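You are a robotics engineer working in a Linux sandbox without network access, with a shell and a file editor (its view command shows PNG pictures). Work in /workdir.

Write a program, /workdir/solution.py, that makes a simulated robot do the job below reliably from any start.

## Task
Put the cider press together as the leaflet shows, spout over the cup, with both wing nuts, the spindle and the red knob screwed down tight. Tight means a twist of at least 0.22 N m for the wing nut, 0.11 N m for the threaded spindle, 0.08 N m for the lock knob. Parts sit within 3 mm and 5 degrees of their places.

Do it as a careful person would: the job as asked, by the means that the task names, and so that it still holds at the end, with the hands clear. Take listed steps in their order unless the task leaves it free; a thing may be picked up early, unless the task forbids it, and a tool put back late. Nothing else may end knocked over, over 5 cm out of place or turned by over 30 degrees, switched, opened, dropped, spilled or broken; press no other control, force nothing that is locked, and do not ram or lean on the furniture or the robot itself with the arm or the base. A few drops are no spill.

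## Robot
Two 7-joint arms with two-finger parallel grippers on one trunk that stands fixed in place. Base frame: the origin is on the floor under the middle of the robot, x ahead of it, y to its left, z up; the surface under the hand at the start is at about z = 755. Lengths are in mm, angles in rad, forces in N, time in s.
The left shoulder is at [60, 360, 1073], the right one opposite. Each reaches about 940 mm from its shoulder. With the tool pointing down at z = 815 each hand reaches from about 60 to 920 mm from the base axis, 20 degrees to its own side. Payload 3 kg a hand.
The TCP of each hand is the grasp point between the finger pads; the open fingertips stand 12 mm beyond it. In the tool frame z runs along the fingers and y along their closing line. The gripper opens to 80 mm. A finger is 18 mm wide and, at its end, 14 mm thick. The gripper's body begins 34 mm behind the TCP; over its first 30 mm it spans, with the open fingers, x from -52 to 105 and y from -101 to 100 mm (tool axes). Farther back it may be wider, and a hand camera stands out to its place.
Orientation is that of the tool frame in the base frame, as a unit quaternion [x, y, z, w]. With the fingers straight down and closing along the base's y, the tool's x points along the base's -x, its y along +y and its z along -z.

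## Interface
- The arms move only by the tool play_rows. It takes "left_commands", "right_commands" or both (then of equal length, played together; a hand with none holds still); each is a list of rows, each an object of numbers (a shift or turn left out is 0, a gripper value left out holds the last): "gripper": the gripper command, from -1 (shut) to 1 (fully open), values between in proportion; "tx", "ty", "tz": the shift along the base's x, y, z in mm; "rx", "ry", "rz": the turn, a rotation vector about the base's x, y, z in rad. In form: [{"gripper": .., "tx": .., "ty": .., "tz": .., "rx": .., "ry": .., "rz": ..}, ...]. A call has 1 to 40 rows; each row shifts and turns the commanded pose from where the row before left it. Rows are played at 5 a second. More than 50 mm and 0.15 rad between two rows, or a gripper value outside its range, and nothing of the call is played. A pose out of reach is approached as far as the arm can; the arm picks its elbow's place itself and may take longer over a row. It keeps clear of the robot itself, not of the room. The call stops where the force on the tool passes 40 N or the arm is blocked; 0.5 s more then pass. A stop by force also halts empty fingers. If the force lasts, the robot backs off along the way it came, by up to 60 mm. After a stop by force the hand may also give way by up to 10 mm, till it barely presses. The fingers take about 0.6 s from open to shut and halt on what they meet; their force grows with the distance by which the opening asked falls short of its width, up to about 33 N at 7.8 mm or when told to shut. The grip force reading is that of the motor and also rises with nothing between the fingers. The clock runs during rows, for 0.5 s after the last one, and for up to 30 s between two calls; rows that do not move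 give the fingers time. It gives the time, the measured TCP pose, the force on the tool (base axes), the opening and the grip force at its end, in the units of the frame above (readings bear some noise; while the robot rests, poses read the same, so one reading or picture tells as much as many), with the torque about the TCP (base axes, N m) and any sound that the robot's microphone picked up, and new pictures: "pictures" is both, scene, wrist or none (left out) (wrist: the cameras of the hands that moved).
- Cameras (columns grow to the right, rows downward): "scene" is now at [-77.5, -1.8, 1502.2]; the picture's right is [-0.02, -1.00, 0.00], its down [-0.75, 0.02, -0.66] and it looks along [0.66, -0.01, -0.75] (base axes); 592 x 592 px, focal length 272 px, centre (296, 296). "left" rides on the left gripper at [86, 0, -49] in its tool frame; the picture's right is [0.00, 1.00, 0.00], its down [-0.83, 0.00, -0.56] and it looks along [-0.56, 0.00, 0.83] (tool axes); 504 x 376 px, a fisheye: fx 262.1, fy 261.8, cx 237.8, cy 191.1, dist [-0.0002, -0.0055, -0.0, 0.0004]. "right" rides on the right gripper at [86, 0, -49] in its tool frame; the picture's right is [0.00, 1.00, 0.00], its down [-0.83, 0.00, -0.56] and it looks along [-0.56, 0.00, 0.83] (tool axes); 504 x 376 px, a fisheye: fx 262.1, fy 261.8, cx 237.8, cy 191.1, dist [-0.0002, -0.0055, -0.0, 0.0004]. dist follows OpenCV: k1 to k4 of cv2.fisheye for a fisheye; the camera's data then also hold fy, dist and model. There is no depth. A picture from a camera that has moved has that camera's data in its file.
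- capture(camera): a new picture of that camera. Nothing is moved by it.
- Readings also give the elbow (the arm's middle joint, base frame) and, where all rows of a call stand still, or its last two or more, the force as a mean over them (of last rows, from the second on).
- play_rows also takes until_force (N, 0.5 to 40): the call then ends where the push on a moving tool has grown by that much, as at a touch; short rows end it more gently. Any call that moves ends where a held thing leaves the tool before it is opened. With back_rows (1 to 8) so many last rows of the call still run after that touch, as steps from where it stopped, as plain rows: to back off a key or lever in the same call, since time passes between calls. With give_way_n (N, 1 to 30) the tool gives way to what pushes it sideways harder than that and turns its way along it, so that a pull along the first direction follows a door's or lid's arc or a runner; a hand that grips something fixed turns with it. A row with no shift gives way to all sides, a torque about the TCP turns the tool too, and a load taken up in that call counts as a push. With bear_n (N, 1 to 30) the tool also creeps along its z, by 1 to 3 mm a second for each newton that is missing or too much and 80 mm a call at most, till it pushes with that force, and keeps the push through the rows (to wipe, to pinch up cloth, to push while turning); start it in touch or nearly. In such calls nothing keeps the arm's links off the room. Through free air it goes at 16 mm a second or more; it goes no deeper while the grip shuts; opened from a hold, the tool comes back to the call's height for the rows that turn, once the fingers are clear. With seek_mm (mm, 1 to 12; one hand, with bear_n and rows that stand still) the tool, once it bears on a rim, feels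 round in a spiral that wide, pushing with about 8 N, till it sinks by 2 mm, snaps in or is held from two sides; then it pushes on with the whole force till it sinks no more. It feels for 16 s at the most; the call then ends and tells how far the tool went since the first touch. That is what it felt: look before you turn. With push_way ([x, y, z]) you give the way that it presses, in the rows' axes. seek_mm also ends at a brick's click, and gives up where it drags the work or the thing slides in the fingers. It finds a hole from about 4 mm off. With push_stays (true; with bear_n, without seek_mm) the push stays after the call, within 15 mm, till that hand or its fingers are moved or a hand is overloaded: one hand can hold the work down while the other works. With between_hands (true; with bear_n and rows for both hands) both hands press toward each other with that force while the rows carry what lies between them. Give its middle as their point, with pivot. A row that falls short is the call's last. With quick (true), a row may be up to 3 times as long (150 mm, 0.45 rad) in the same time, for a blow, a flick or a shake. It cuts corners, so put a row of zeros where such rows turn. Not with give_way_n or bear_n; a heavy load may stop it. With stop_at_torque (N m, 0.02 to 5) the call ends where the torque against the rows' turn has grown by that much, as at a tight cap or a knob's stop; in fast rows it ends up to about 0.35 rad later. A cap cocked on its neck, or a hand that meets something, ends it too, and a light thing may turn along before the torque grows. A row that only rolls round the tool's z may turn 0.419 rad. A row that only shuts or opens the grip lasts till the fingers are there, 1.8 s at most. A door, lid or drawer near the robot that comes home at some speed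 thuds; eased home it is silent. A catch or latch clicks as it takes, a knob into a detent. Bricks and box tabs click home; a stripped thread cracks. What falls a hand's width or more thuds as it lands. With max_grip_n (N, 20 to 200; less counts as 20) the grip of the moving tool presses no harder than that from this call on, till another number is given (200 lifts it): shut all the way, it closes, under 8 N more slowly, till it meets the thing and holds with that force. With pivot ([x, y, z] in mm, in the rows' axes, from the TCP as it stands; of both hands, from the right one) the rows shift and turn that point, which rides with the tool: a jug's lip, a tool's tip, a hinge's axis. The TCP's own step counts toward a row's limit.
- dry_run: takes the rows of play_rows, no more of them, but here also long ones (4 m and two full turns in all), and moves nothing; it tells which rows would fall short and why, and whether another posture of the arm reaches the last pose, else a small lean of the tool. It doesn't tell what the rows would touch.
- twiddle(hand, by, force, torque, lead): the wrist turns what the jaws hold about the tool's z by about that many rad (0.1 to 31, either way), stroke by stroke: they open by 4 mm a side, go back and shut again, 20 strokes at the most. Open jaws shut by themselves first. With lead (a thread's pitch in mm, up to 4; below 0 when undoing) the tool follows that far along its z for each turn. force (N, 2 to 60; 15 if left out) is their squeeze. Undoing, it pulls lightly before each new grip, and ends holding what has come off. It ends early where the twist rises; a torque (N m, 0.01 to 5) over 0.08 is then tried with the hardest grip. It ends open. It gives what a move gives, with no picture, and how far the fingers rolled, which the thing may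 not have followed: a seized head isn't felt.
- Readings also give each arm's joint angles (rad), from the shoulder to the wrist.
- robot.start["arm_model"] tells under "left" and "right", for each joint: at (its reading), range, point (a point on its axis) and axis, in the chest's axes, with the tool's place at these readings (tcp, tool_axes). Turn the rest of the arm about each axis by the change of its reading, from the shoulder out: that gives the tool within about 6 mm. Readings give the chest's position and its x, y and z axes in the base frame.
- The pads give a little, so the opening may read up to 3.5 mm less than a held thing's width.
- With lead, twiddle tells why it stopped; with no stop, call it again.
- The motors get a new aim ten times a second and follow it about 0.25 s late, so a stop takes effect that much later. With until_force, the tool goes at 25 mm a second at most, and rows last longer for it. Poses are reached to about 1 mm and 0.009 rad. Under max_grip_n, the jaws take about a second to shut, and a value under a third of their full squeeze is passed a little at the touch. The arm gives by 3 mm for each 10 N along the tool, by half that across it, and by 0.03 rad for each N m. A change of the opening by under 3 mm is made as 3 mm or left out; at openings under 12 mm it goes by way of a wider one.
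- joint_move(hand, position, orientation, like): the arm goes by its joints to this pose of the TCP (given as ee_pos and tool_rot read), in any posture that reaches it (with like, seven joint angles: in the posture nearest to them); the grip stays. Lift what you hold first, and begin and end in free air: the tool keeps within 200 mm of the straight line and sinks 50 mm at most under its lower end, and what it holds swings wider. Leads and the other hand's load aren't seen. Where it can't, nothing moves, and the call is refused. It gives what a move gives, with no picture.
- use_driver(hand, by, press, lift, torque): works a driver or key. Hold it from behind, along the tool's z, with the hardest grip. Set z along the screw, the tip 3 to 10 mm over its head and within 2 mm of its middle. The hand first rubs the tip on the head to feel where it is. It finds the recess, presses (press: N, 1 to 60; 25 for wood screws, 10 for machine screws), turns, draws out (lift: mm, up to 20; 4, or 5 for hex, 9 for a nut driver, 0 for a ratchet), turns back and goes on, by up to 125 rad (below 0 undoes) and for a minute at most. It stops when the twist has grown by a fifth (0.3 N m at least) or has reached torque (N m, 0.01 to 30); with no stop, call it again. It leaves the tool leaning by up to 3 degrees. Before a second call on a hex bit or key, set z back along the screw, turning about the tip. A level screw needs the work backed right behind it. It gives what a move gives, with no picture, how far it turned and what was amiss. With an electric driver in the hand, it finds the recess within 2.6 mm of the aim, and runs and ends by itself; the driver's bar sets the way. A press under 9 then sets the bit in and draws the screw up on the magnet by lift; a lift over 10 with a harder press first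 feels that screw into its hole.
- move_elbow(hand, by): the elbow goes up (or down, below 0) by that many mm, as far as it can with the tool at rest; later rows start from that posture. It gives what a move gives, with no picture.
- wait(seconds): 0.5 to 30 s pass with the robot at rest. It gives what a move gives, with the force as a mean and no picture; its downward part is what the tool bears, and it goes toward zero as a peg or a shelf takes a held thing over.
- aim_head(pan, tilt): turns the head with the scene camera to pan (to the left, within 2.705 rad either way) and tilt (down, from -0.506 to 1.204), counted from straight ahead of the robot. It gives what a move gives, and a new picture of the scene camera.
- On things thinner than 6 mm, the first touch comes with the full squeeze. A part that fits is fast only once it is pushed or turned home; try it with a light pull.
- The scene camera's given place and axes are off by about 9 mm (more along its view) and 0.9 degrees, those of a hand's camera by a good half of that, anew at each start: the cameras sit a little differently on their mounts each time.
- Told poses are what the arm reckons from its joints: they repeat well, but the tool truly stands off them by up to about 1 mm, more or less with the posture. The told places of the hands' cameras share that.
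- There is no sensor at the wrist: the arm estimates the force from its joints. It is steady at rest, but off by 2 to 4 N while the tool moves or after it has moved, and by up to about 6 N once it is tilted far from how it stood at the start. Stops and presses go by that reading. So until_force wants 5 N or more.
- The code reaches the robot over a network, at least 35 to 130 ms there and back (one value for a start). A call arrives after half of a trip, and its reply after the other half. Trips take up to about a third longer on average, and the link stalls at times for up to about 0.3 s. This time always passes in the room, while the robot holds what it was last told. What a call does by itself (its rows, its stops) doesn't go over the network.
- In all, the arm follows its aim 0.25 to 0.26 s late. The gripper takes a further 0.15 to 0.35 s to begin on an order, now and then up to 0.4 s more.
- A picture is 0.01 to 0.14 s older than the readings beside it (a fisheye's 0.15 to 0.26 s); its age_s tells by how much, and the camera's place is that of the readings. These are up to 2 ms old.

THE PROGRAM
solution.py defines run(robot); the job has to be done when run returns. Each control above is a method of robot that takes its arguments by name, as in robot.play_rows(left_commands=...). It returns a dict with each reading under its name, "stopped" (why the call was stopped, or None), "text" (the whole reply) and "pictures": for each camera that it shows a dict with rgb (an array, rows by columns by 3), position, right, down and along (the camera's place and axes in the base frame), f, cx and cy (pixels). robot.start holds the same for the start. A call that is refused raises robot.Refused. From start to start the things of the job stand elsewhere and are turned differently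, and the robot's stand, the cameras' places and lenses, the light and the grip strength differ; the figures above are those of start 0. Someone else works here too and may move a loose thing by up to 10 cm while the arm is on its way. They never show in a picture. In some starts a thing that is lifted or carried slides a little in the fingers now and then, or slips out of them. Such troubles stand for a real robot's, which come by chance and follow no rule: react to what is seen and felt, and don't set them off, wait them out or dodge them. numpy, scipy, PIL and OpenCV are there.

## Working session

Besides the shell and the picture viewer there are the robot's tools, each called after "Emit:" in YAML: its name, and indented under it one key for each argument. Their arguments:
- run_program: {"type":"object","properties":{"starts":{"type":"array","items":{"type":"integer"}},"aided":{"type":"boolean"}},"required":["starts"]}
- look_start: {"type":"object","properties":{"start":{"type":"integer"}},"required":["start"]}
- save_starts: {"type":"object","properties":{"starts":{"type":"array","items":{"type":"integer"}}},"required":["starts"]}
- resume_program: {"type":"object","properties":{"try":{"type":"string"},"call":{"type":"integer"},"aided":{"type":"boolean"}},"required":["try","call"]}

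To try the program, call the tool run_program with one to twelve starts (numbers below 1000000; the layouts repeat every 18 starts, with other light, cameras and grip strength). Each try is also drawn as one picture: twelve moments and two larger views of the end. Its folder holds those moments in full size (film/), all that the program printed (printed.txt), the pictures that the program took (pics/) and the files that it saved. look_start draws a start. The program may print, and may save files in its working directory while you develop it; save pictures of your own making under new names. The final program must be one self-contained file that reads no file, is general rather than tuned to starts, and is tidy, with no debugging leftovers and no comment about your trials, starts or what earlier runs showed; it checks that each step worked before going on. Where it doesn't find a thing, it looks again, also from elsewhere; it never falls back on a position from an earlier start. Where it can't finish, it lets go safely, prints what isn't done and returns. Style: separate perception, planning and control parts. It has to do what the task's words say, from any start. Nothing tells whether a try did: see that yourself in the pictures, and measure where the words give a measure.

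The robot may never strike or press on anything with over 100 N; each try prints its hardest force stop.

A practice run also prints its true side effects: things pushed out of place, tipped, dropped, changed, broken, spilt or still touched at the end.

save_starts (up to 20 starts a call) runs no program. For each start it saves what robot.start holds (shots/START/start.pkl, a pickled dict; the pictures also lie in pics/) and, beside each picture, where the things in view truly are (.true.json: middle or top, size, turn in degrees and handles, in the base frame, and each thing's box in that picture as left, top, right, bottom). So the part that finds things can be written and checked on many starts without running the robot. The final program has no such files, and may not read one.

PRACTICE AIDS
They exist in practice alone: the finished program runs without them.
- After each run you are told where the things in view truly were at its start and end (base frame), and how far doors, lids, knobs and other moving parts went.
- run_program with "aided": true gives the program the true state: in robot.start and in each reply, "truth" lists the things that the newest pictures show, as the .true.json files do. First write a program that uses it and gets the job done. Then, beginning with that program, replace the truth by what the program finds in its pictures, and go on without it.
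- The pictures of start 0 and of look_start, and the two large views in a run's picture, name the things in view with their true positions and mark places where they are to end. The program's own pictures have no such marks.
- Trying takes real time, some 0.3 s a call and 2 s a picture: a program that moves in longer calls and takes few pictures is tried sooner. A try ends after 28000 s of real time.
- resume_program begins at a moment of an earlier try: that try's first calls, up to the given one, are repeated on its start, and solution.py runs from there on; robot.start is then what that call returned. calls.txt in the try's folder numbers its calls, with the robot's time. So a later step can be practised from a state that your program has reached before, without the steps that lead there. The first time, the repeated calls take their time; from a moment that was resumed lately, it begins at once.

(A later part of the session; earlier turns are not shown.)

View /workdir/tmp/all.png

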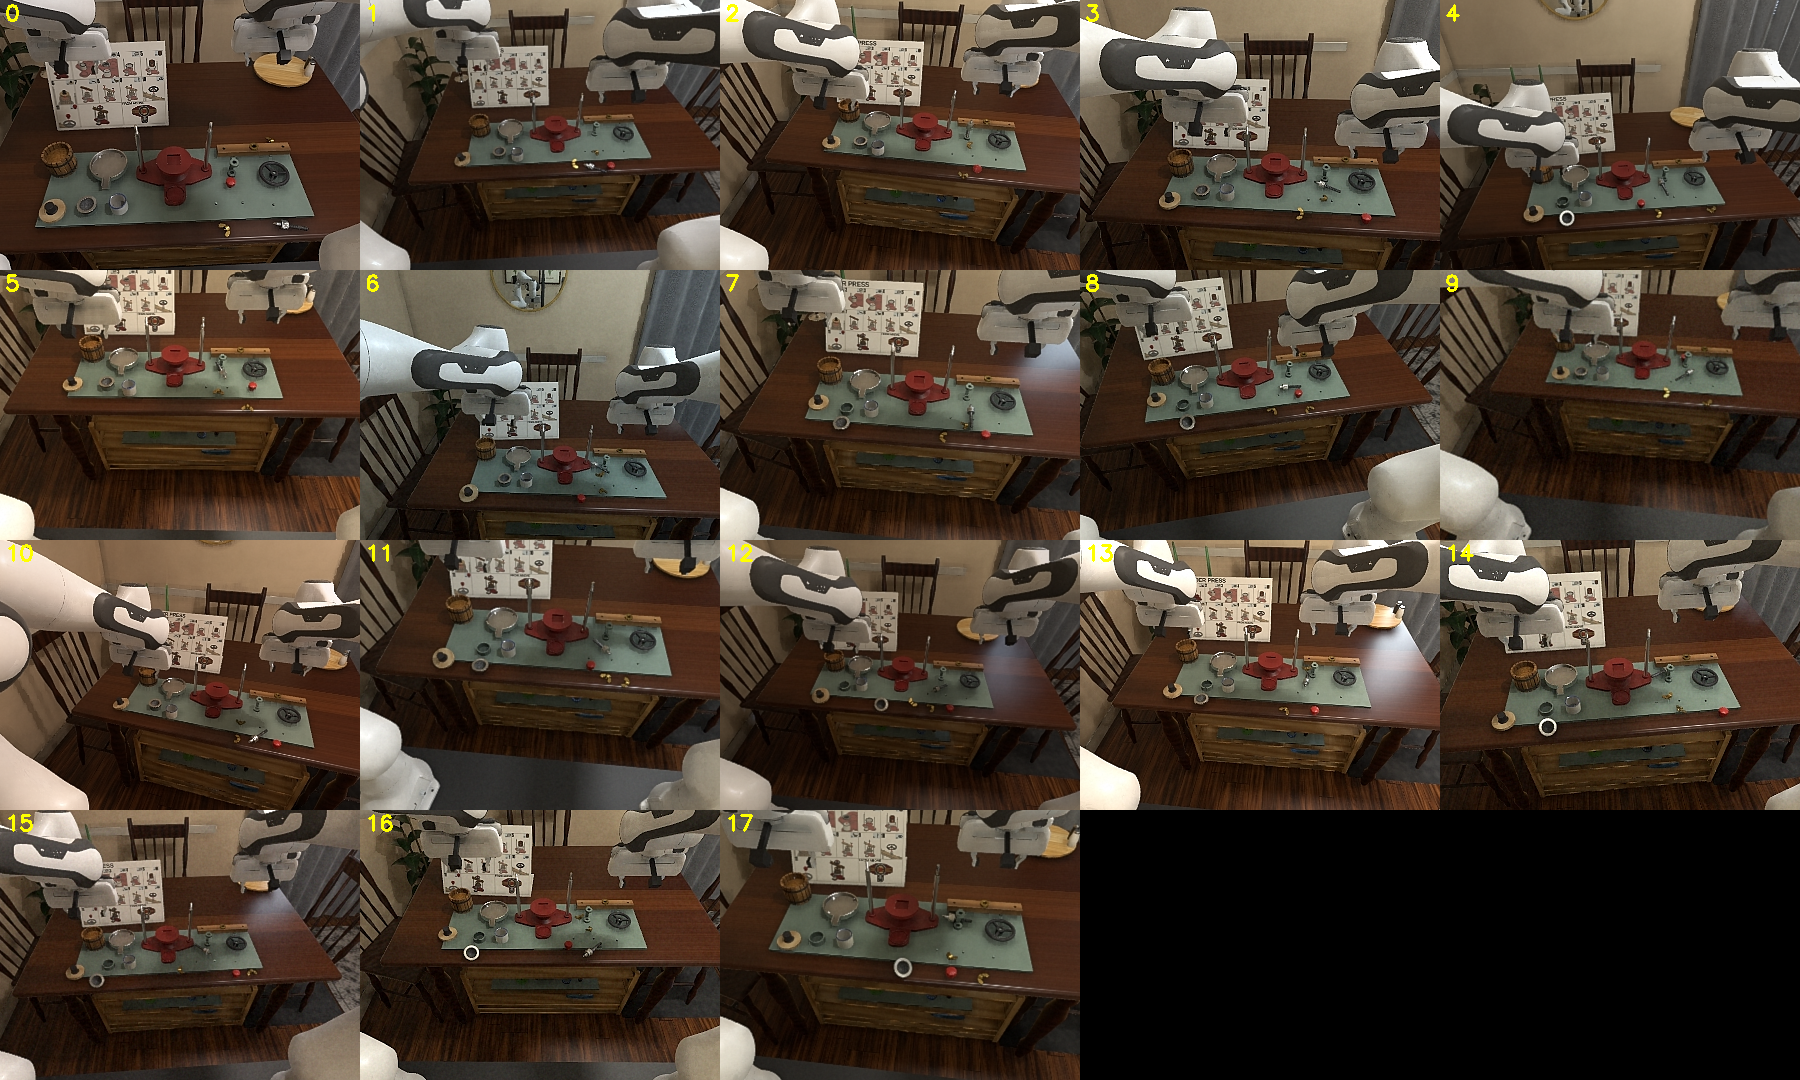

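View /workdir/tmp/a.png

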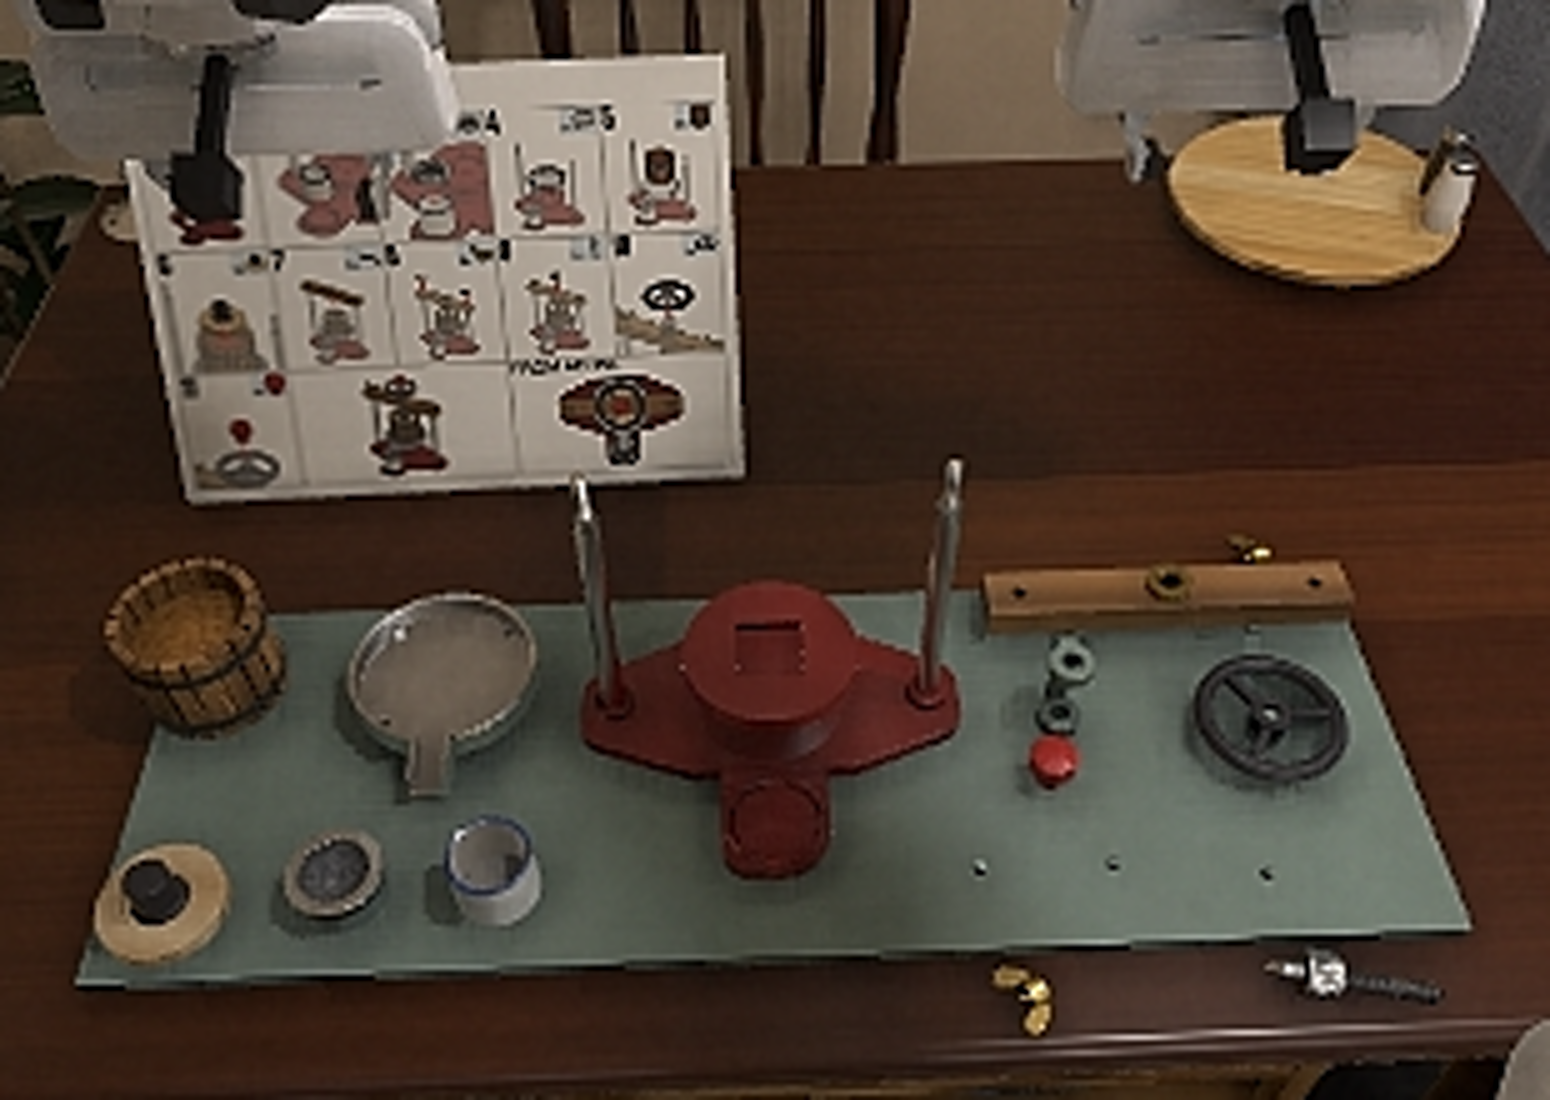

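View /workdir/tmp/b.png

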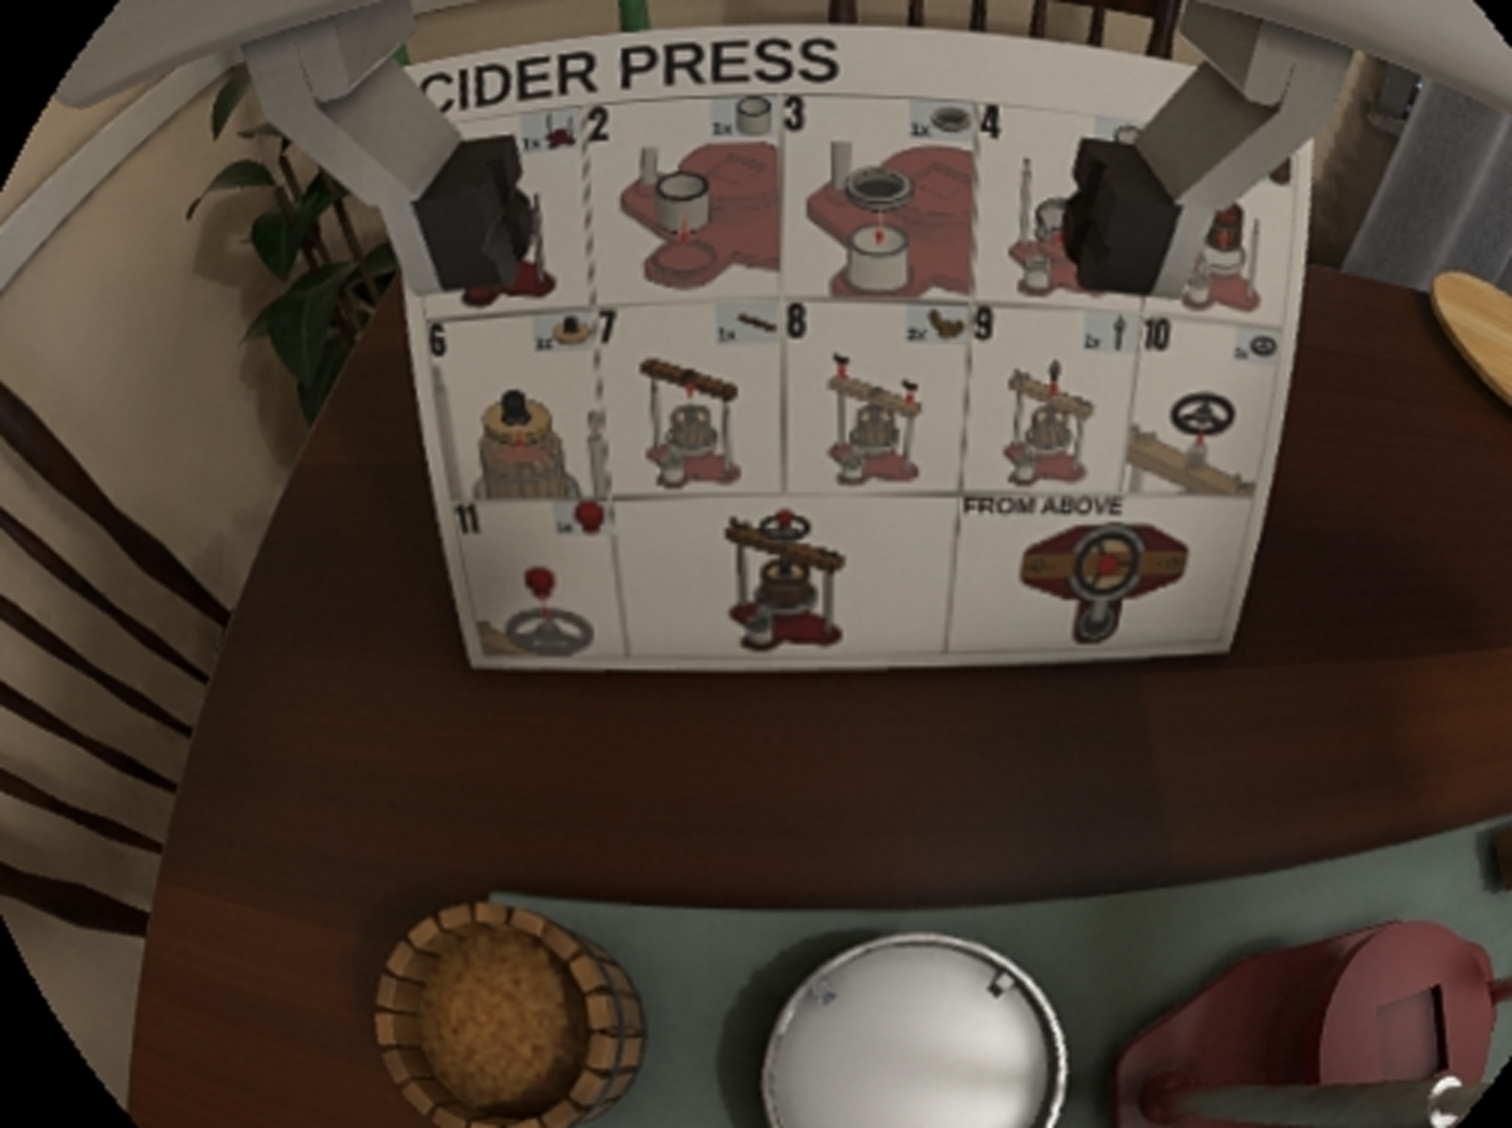

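```bash
cd /workdir; python3 - <<'E'
import json,pickle,collections
by=collections.defaultdict(list)
for i in range(18):
    th={}
    for c in ['scene','left','right']:
        d=json.load(open(f'shots/{i}/pics/000_{c}.true.json'))
        for t in d['things']:
            th[(t['name'],tuple(t['centre']))]=t
    fr=[t for t in th.values() if t['name']=='hand wheel'][0]['centre']
    fr=[fr[0]-2,fr[1]+315]
    print(i,fr,end='; ')
    for k,t in sorted(th.items()):
        c=t['centre']
        by[t['name']].append((i,[int(c[0]-fr[0]),int(c[1]-fr[1]),int(c[2])],int(t['yaw']),t['tilt']))
print()
for n,l in by.items():
    print(n)
    if len(set((tuple(a[1]),a[2],a[3]) for a in l))==1: print('   same',l[0],len(l)); continue
    for a in l: print('  ',*a)
E
```

```text
0 [418.0, -20.0]; 1 [668.0, -120.0]; 2 [768.0, -20.0]; 3 [718.0, 30.0]; 4 [718.0, -120.0]; 5 [768.0, 30.0]; 6 [718.0, -120.0]; 7 [668.0, -20.0]; 8 [668.0, -70.0]; 9 [768.0, -20.0]; 10 [768.0, 80.0]; 11 [618.0, -20.0]; 12 [718.0, 30.0]; 13 [718.0, 30.0]; 14 [668.0, -70.0]; 15 [668.0, -20.0]; 16 [718.0, -20.0]; 17 [618.0, 80.0]; 
cider making board
   same (0, [-3, 0, 793], -90, 0) 16
cross beam
   same (0, [102, -270, 790], -90, 0) 18
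cup strainer
   0 [-88, 255, 783] -90 0
   1 [-88, 255, 783] -90 0
   2 [-88, 255, 783] -90 0
   3 [-88, 255, 783] -90 0
   4 [-163, 238, 769] -158 39
   5 [-88, 255, 783] -90 0
   6 [-88, 255, 783] -90 0
   7 [-155, 260, 769] -12 6
   8 [-166, 236, 769] 7 39
   9 [-88, 255, 783] -90 0
   10 [-88, 255, 783] -90 0
   11 [-162, 252, 768] 171 0
   12 [-170, 76, 769] -122 38
   13 [-163, 260, 768] 112 0
   14 [-160, 249, 769] 131 37
   15 [-162, 292, 769] 80 38
   16 [-162, 276, 769] 53 39
   17 [-167, -19, 769] -23 38
enamel juice cup
   0 [-88, 165, 787] -90 0
   1 [-105, 178, 787] 149 0
   2 [-113, 179, 787] -78 0
   3 [-88, 165, 787] -90 0
   4 [-88, 165, 787] -90 0
   5 [-114, 168, 787] -78 0
   6 [-88, 165, 787] -90 0
   7 [-88, 165, 787] -90 0
   8 [-88, 165, 787] -90 0
   9 [-88, 165, 787] -90 0
   10 [-114, 171, 787] -152 0
   11 [-88, 165, 787] -90 0
   12 [-79, 178, 787] 87 0
   13 [-88, 165, 787] -90 0
   14 [-88, 165, 787] -90 0
   15 [-88, 165, 787] -90 0
   16 [-88, 165, 787] -90 0
   17 [-88, 165, 787] -90 0
hand wheel
   same (0, [2, -315, 785], -90, 0) 18
leaflet
   same (0, [352, 225, 888], -89, 0) 1
lock knob
   0 [-26, -172, 782] -88 0
   1 [-179, -208, 770] 129 0
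   2 [-155, -211, 769] -63 66
   3 [-161, -299, 770] 32 0
   4 [-127, -54, 782] 131 0
   5 [-98, -290, 782] -90 0
   6 [-161, -54, 770] -174 0
   7 [-158, -233, 770] 44 0
   8 [-108, -194, 782] -17 0
   9 [52, -180, 782] 154 0
   10 [-164, -261, 770] 28 0
   11 [-134, -123, 782] -1 0
   12 [-166, -210, 770] 48 0
   13 [-181, -180, 770] -54 0
   14 [-157, -330, 770] -92 0
   15 [-168, -274, 770] 37 0
   16 [-137, -94, 782] -12 0
   17 [-171, -163, 770] 18 0
press frame
   same (0, [0, 0, 877], -90, 0) 17
pressing disc
   0 [-93, 358, 786] -95 0
   1 [-105, 416, 782] 116 15
   2 [-95, 378, 786] -147 0
   3 [-127, 363, 786] 136 0
   4 [-134, 362, 786] 122 0
   5 [-83, 389, 786] 88 0
   6 [-155, 390, 782] 78 15
   7 [-64, 367, 786] -128 0
   8 [-40, 362, 786] -146 0
   9 [-90, 344, 786] -176 0
   10 [-110, 417, 782] -59 15
   11 [-145, 388, 785] 31 20
   12 [-154, 346, 782] -159 15
   13 [-126, 389, 786] 176 0
   14 [-122, 391, 786] -134 0
   15 [-117, 388, 786] -91 0
   16 [-65, 387, 786] 96 0
   17 [-101, 342, 786] -18 0
slatted cage
   0 [71, 365, 804] -167 0
   1 [68, 354, 804] -49 0
   2 [93, 347, 804] -87 0
   3 [40, 367, 804] -40 0
   4 [76, 357, 804] -161 0
   5 [98, 346, 804] -69 0
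   6 [81, 367, 804] 161 0
   7 [84, 355, 804] 163 0
   8 [88, 342, 804] -76 0
   9 [100, 368, 804] -64 0
   10 [89, 353, 804] -57 0
   11 [81, 378, 804] 153 0
   12 [52, 335, 804] -90 0
   13 [96, 386, 804] 176 0
   14 [52, 335, 804] -90 0
   15 [52, 335, 804] -90 0
   16 [111, 360, 804] 129 0
   17 [110, 379, 804] -136 0
spouted pan
   same (0, [44, 210, 786], -90, 0) 18
threaded spindle
   0 [-166, -321, 766] -165 83
   1 [-182, -145, 766] -178 83
   2 [17, -185, 819] -90 0
   3 [-29, -189, 778] -177 83
   4 [-34, -167, 778] -103 83
   5 [-3, -183, 782] -162 94
   6 [9, -158, 778] -173 83
   7 [-78, -192, 778] 112 83
   8 [-60, -171, 778] -155 83
   9 [-53, -178, 778] 127 83
   10 [-142, -193, 772] 160 98
   11 [-38, -167, 778] 101 83
   12 [-54, -173, 778] 16 83
   13 [-15, -157, 778] -11 83
   14 [49, -165, 781] -142 93
   15 [-23, -155, 780] 34 89
   16 [-148, -187, 771] -138 96
   17 [45, -183, 778] -26 83
wing nut
   0 [-166, -136, 763] -155 90
   0 [156, -349, 763] -176 90
   1 [-151, -63, 764] 4 89
   1 [-104, -162, 775] -153 90
   2 [-190, -159, 763] 97 90
   2 [-33, -192, 775] -17 90
   3 [-149, -90, 765] 172 87
   3 [-83, -173, 775] 152 90
   4 [-164, -117, 763] 177 90
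   4 [-162, -333, 763] 109 90
   5 [-187, -263, 763] -100 90
   5 [-119, -164, 775] -101 90
   6 [-125, -145, 775] -70 90
   6 [-31, -154, 775] 101 90
   7 [-172, -92, 763] -13 90
   7 [-125, -165, 775] -172 90
   8 [-177, -221, 763] -59 90
   8 [-162, -82, 763] -132 90
   9 [-188, -258, 763] 117 90
   9 [-149, -100, 765] -172 93
   10 [-171, -116, 763] 173 90
   10 [-88, -120, 778] -90 0
   11 [-180, -242, 763] 154 90
   11 [-165, -179, 763] -133 90
   12 [-163, -133, 763] -154 90
   12 [-144, -54, 765] 55 78
   13 [-182, -68, 763] -123 90
   13 [58, -160, 775] 92 90
   14 [-131, -193, 774] 37 123
   14 [-69, -164, 775] 114 90
   15 [-159, -345, 763] -88 90
   15 [-134, -48, 775] 2 90
   16 [-39, -188, 775] 147 90
   16 [35, -155, 775] 94 90
   17 [-175, -253, 763] -33 90
   17 [-113, -163, 775] 43 90
```

```bash
cd /workdir; mkdir -p dev; cat > dev/base.py <<'E'
import numpy as np, pickle, time, os
from scipy.spatial.transform import Rotation as Rot
np.set_printoptions(precision=2,suppress=True,linewidth=200)
DOWN=np.diag([-1.,1.,-1.])
def Rz(a): return Rot.from_rotvec([0,0,a]).as_matrix()
def Ry(a): return Rot.from_rotvec([0,a,0]).as_matrix()
def Rx(a): return Rot.from_rotvec([a,0,0]).as_matrix()
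D=np.radians
class Dev:
    def __init__(s,robot):
        s.r=robot; s.last=robot.start; s.log=[]; s.n=0
    def pose(s,h):
        return np.array(s.last[h+'_ee_pos'],float),Rot.from_quat(s.last[h+'_tool_rot']).as_matrix()
    def upd(s,rep):
        s.last={**s.last,**rep}
        if rep.get('stopped'): print('STOPPED',rep['stopped'])
        return rep
    def move(s,h,p,R=None,grip=None,step=45,astep=0.14,**kw):
        p0,R0=s.pose(h)
        R=R0 if R is None else R
        d=np.array(p,float)-p0; w=Rot.from_matrix(R@R0.T).as_rotvec()
        n=int(max(1,np.ceil(np.linalg.norm(d)/step),np.ceil(np.linalg.norm(w)/astep)))
        row=dict(tx=d[0]/n,ty=d[1]/n,tz=d[2]/n,rx=w[0]/n,ry=w[1]/n,rz=w[2]/n)
        row={k:float(v) for k,v in row.items()}
        if grip is not None: row['gripper']=float(grip/40-1)
        while n>0:
            k=min(n,40); n-=k
            rep=s.upd(s.r.play_rows(**{h+'_commands':[row]*k},**kw))
            if rep['stopped']: break
        return rep
    def grip(s,h,w,**kw):
        return s.upd(s.r.play_rows(**{h+'_commands':[dict(gripper=float(w/40-1))]},**kw))
    def snap(s,h,tag=''):
        rep=s.upd(s.r.capture(camera=h))
        rec=dict(tag=tag,hand=h,pic=rep['pictures'][h],truth=rep.get('truth'),pose=s.pose(h) if h!='scene' else None,read={k:v for k,v in s.last.items() if k not in('pictures','truth','arm_model','text')})
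        pickle.dump(rec,open(f'snap_{s.n:03d}.pkl','wb')); s.n+=1
        return rec
E
cat > dev/e1.py <<'E'
def run(robot):
    d=Dev(robot)
    print(os.getcwd(), [k for k in robot.start])
    print(robot.start['truth'])
    t=time.time()
    for p in [(340,-200,900),(340,-330,900),(300,-156,830),(300,-341,830),(470,-200,900),(470,-335,880),(570,-290,900),(620,-369,850)]:
        rep=d.move('right',p,DOWN); r=d.snap('right')
        print(p,d.pose('right')[0],time.time()-t)
    print(rep['text'])
    print(r['truth'])
    print(d.last['text'])
    d.move('right',(500,-350,1050),DOWN)
    d.move('left',(500,240,1050),DOWN)
    for p in [(510,190,900),(540,345,930),(380,338,880),(380,235,870),(380,145,870),(330,145,1050),(330,-20,1050),(450,-20,1050)]:
        rep=d.move('left',p,DOWN); r=d.snap('left')
        print(p,d.pose('left')[0],time.time()-t)
E
cat dev/base.py dev/e1.py > solution.py
```

```text
(no output)
```

Emit:
run_program:
  starts: [0]
  aided: true

```text
start 0: the program ran to its end; ended at 33 s after 34 calls; force stops 0; side effects: none; picture: runs/003_start0/film.png
truly, at the start (base frame, mm): enamel juice cup middle [330.0, 145.0, 787.0], turned -90.0 degrees; cup strainer middle [330.0, 235.0, 783.0], turned -90.0 degrees; spouted pan middle [462.0, 190.0, 786.0], turned -90.0 degrees; slatted cage middle [489.0, 345.0, 804.0], turned -167.0 degrees; pressing disc middle [325.0, 338.0, 786.0], turned -95.0 degrees; cross beam middle [520.0, -290.0, 790.0], turned -90.0 degrees; hand wheel middle [420.0, -335.0, 785.0], turned -90.0 degrees; wing nut middle [252.0, -156.0, 763.0], turned -155.0 degrees; wing nut middle [574.0, -369.0, 763.0], turned -176.0 degrees; threaded spindle middle [252.0, -341.0, 766.0], turned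 -165.0 degrees; lock knob middle [392.0, -192.0, 782.0], turned -88.0 degrees; leaflet middle [770.0, 205.0, 888.0], turned -89.0 degrees; press frame middle [418.0, -20.0, 877.0], turned -90.0 degrees; cider making board middle [415.0, -20.0, 793.0], turned -90.0 degrees
truly, at the end (base frame, mm): enamel juice cup middle [330.0, 145.0, 787.0], turned -90.0 degrees; cup strainer middle [330.0, 235.0, 783.0], turned -90.0 degrees; spouted pan middle [462.0, 190.0, 786.0], turned -90.0 degrees; slatted cage middle [489.0, 345.0, 804.0], turned -167.0 degrees; pressing disc middle [325.0, 338.0, 786.0], turned -95.0 degrees; cross beam middle [520.0, -290.0, 790.0], turned -90.0 degrees; hand wheel middle [420.0, -335.0, 785.0], turned -90.0 degrees; wing nut middle [252.0, -156.0, 763.0], turned -155.0 degrees; wing nut middle [574.0, -369.0, 763.0], turned -176.0 degrees; threaded spindle middle [252.0, -341.0, 766.0], turned -165.0 degrees; lock knob middle [392.0, -192.0, 782.0], turned -88.0 degrees; press frame middle [436.0, -40.0, 877.0], turned -75.0 degrees; cider making board middle [415.0, -20.0, 793.0], turned -90.0 degrees; leaflet middle [770.0, 205.0, 888.0], turned -89.0 degrees
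truly, parts that move: serving turntable turns from 0 (shut) to 360 (open) degrees: -0 at the start, -0 to -0 on the way, -0 at the end
6.0]}, {'name': 'spouted pan', 'centre': [462.0, 190.0, 786.0], 'size': [120.0, 148.0, 26.0], 'yaw': -90.0, 'tilt': 0, 'foot_top_z': [773.0, 799.0]}, {'name': 'slatted cage', 'centre': [489.0, 345.0, 804.0], 'size': [92.0, 92.0, 75.0], 'yaw': -167.0, 'tilt': 0, 'foot_top_z': [767.0, 842.0]}, {'name': 'pressing disc', 'centre': [325.0, 338.0, 786.0], 'size': [74.0, 74.0, 38.0], 'yaw': -95.0, 'tilt': 0, 'foot_top_z': [767.0, 805.0]}, {'name': 'cross beam', 'centre': [520.0, -290.0, 790.0], 'size': [244.0, 36.0, 30.0], 'yaw': -90.0, 'tilt': 0, 'foot_top_z': [775.0, 805.0]}, {'name': 'hand wheel', 'centre': [420.0, -335.0, 785.0], 'size': [96.0, 96.0, 12.0], 'yaw': -90.0, 'tilt': 0, 'foot_top_z': [779.0, 791.0]}, {'name': 'wing nut', 'centre': [252.0, -156.0, 763.0], 'size': [41.0, 17.0, 21.0], 'yaw': -155.0, 'tilt': 90, 'foot_top_z': [755.0, 772.0]}, {'name': 'wing nut', 'centre': [574.0, -369.0, 763.0], 'size': [41.0, 17.0, 21.0], 'yaw': -176.0, 'tilt': 90, 'foot_top_z': [755.0, 772.0]}, {'name': 'threaded spindle', 'centre': [252.0, -341.0, 766.0], 'size': [26.0, 26.0, 100.0], 'yaw': -165.0, 'tilt': 83, 'foot_top_z': [744.0, 788.0]}, {'name': 'lock knob', 'centre': [392.0, -192.0, 782.0], 'size': [30.0, 30.0, 30.0], 'yaw': -88.0, 'tilt': 0, 'foot_top_z': [767.0, 797.0]}, {'name': 'leaflet', 'centre': [770.0, 205.0, 888.0], 'size': [420.0, 193.0, 265.0], 'yaw': -89.0, 'tilt': 0, 'foot_top_z': [755.0, 1020.0]}, {'name': 'press frame', 'centre': [436.0, -40.0, 877.0], 'size': [244.0, 180.0, 221.0], 'yaw': -75.0, 'tilt': 0, 'foot_top_z': [767.0, 988.0]}, {'name': 'cider making board', 'centre': [415.0, -20.0, 793.0], 'size': [800.0, 270.0, 76.0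], 'yaw': -90.0, 'tilt': 0, 'foot_top_z': [755.0, 831.0]}, {'name': 'salt shaker', 'centre': [945.0, -633.0, 815.0], 'size': [34.0, 34.0, 65.0], 'yaw': -109.0, 'tilt': 0, 'foot_top_z': [783.0, 848.0]}, {'name': 'serving turntable', 'centre': [1003.0, -539.0, 777.0], 'moves': 'turns', 'axis': [0.0, 0.0, 1.0], 'pivot': [1003.0, -539.0, 771.0], 'now': -0.0, 'shut_open': [0.0, 360.0]}]
taken
(510, 190, 900) [508.9 191.6 900.1] 25.078227281570435
(540, 345, 930) [540.3 343.9 930.3] 27.61377787590027
(380, 338, 880) [380.2 338.4 879.4] 30.5793399810791
(380, 235, 870) [380.4 234.7 870.8] 32.68772625923157
(380, 145, 870) [379.1 145.7 869.7] 34.6061749458313
(330, 145, 1050) [ 330.2  145.1 1050.3] 37.46369552612305
(330, -20, 1050) [ 330.3  -20.9 1049.6] 41.1185827255249
(450, -20, 1050) [ 449.8  -19.2 1050.4] 43.83094334602356
```

```bash
cd /workdir; ls runs/003_start0 runs/003_start0/*/; cat runs/003_start0/calls.txt | head -40; grep -v "^\[{" runs/003_start0/printed.txt | cut -c1-400
```

```text
runs/003_start0:
calls.txt
film
film.png
pics
printed.txt
snap_000.pkl
snap_001.pkl
snap_002.pkl
snap_003.pkl
snap_004.pkl
snap_005.pkl
snap_006.pkl
snap_007.pkl
snap_008.pkl
snap_009.pkl
snap_010.pkl
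snap_011.pkl
snap_012.pkl
snap_013.pkl
snap_014.pkl
snap_015.pkl
solution.py

runs/003_start0/film/:
00_0s.png
01_5s.png
02_5s.png
03_11s.png
04_11s.png
05_17s.png
06_17s.png
07_24s.png
08_24s.png
09_31s.png
10_31s.png
11_33s.png

runs/003_start0/pics/:
000_left.json
000_left.png
000_right.json
000_right.png
000_scene.json
000_scene.png
002_right.json
002_right.png
004_right.json
004_right.png
007_right.json
007_right.png
009_right.json
009_right.png
011_right.json
011_right.png
014_right.json
014_right.png
016_right.json
016_right.png
018_right.json
018_right.png
023_left.json
023_left.png
025_left.json
025_left.png
028_left.json
028_left.png
030_left.json
030_left.png
032_left.json
032_left.png
034_left.json
034_left.png
037_left.json
037_left.png
039_left.json
039_left.png
1 2.0 s play_rows
2 2.1 s capture
3 3.8 s play_rows
4 3.9 s capture
5 5.5 s play_rows
6 5.6 s capture
7 7.5 s play_rows
8 7.6 s capture
9 9.2 s play_rows
10 9.3 s capture
11 10.7 s play_rows
12 10.8 s capture
13 12.0 s play_rows
14 12.2 s capture
15 13.4 s play_rows
16 13.5 s capture
17 15.3 s play_rows
18 17.4 s play_rows
19 19.6 s play_rows
20 19.7 s capture
21 21.8 s play_rows
22 21.9 s capture
23 24.1 s play_rows
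24 24.2 s capture
25 25.4 s play_rows
26 25.5 s capture
27 26.5 s play_rows
28 26.6 s capture
29 28.2 s play_rows
30 28.3 s capture
31 31.1 s play_rows
32 31.2 s capture
33 33.2 s play_rows
34 33.3 s capture
/workdir/runs/003_start0 ['stopped', 'text', 'time_s', 'left_ee_pos', 'left_tool_rot', 'left_wrist_force', 'left_wrist_torque', 'left_opening', 'left_finger_force', 'left_joint angles', 'left_elbow', 'right_ee_pos', 'right_tool_rot', 'right_wrist_force', 'right_wrist_torque', 'right_opening', 'right_finger_force', 'right_joint angles', 'right_elbow', 'chest position', 'chest axes', 'head pan, tilt
(340, -200, 900) [ 339.3 -199.5  899.9] 2.6092865467071533
(340, -330, 900) [ 340.1 -330.6  900.1] 4.863178491592407
(300, -156, 830) [ 300.1 -155.3  830.3] 7.355945587158203
(300, -341, 830) [ 301.4 -283.8  828.9] 9.798086643218994
(470, -200, 900) [ 469.  -199.9  900.5] 12.463176727294922
(470, -335, 880) [ 470.4 -334.4  879.8] 15.279777526855469
(570, -290, 900) [ 570.3 -289.9  900.5] 17.24453377723694
(620, -369, 850) [ 620.  -369.   850.2] 19.238866567611694
time_s: 13.4
left_ee_pos: [592.1, 238.0, 1069.4]
left_tool_rot: [0.0, 1.0, 0.0, 0.001]
left_wrist_force: [0.3, 0.8, -1.3]
left_wrist_torque: [-0.28, 0.09, 0.12]
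left_opening: 80.1
left_finger_force: 0.0
left_joint angles: [0.155, -0.003, 0.07, 2.077, 0.0, 1.065, 0.225]
left_elbow: [139.0, 342.0, 1388.9]
right_ee_pos: [620.0, -369.0, 850.2]
right_tool_rot: [0.001, 1.0, 0.001, 0.0]
right_wrist_force: [-0.8, 1.2, 3.3]
right_wrist_torque: [-0.08, -0.05, 0.06]
right_opening: 80.1
right_finger_force: 0.1
right_joint angles: [-1.937, -1.157, 1.803, 2.079, 1.3, 1.183, -0.771]
right_elbow: [241.0, -111.2, 1182.9]
right joints allow a turn about the tool's z of: [2.793, -3.491]
chest position: [-0.3, 0.2, 1073.2]
chest axes: [[1.0, 0.0, 0.0002], [0.0, 1.0, -0.0002], [-0.0002, 0.0002, 1.0]]
head pan, tilt: [-0.021, 0.85]
taken
(510, 190, 900) [508.9 191.6 900.1] 25.078227281570435
(540, 345, 930) [540.3 343.9 930.3] 27.61377787590027
(380, 338, 880) [380.2 338.4 879.4] 30.5793399810791
(380, 235, 870) [380.4 234.7 870.8] 32.68772625923157
(380, 145, 870) [379.1 145.7 869.7] 34.6061749458313
(330, 145, 1050) [ 330.2  145.1 1050.3] 37.46369552612305
(330, -20, 1050) [ 330.3  -20.9 1049.6] 41.1185827255249
(450, -20, 1050) [ 449.8  -19.2 1050.4] 43.83094334602356
```

View /workdir/runs/003_start0/film.png

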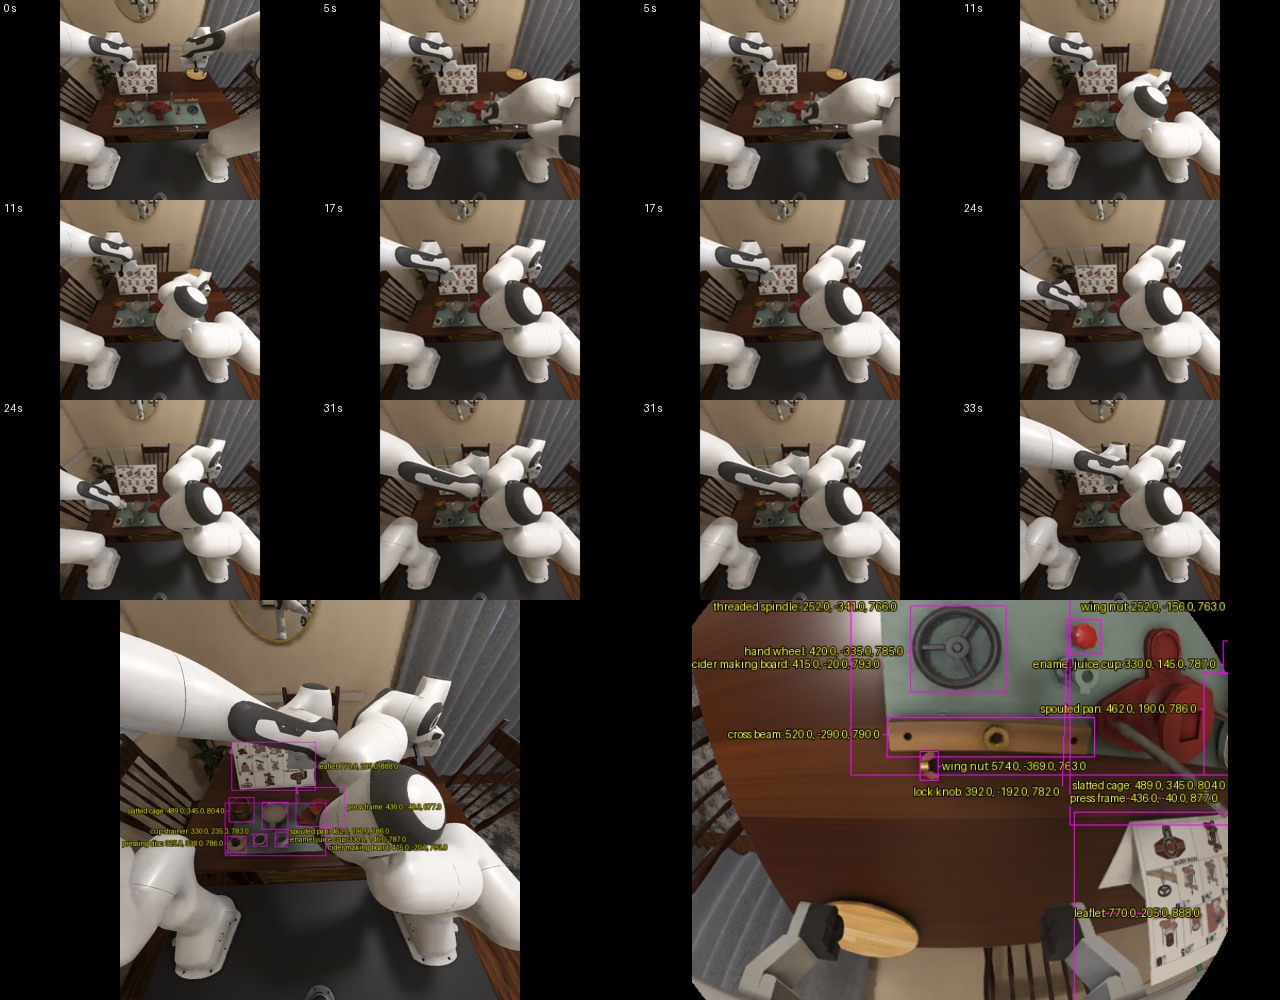

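```bash
cd /workdir; cat > dev/mont.py <<'E'
import sys,pickle,glob,cv2,numpy as np
# usage: mont.py rundir out scale cols idx...
run,out,sc,cols=sys.argv[1],sys.argv[2],float(sys.argv[3]),int(sys.argv[4])
run=glob.glob(f'/workdir/runs/{run}*')[0]
ims=[]
for a in sys.argv[5:]:
    p=a.split(':')
    r=pickle.load(open(f'{run}/snap_{int(p[0]):03d}.pkl','rb'))
    im=r['pic']['rgb'][::-1,::-1,::-1] if r['hand']!='scene' else r['pic']['rgb'][...,::-1]
    if len(p)>1:
        x,y,w,h=map(int,p[1].split(',')); im=im[y:y+h,x:x+w]
    im=cv2.resize(im,None,fx=sc,fy=sc,interpolation=cv2.INTER_CUBIC)
    cv2.putText(im,p[0]+' '+str(r['tag']),(5,20),0,0.6,(0,255,255),1)
    ims.append(im)
H=max(i.shape[0] for i in ims);W=max(i.shape[1] for i in ims)
ims=[cv2.copyMakeBorder(i,0,H-i.shape[0],0,W-i.shape[1],0) for i in ims]
while len(ims)%cols: ims.append(np.zeros_like(ims[0]))
cv2.imwrite('/workdir/tmp/'+out,np.vstack([np.hstack(ims[i:i+cols]) for i in range(0,len(ims),cols)]))
E
python3 dev/mont.py 003 a.png 1.3 3 0 2 3 4 5 7; python3 dev/mont.py 003 b.png 1.3 3 8 9 10 11 12 14
```

```text
(no output)
```

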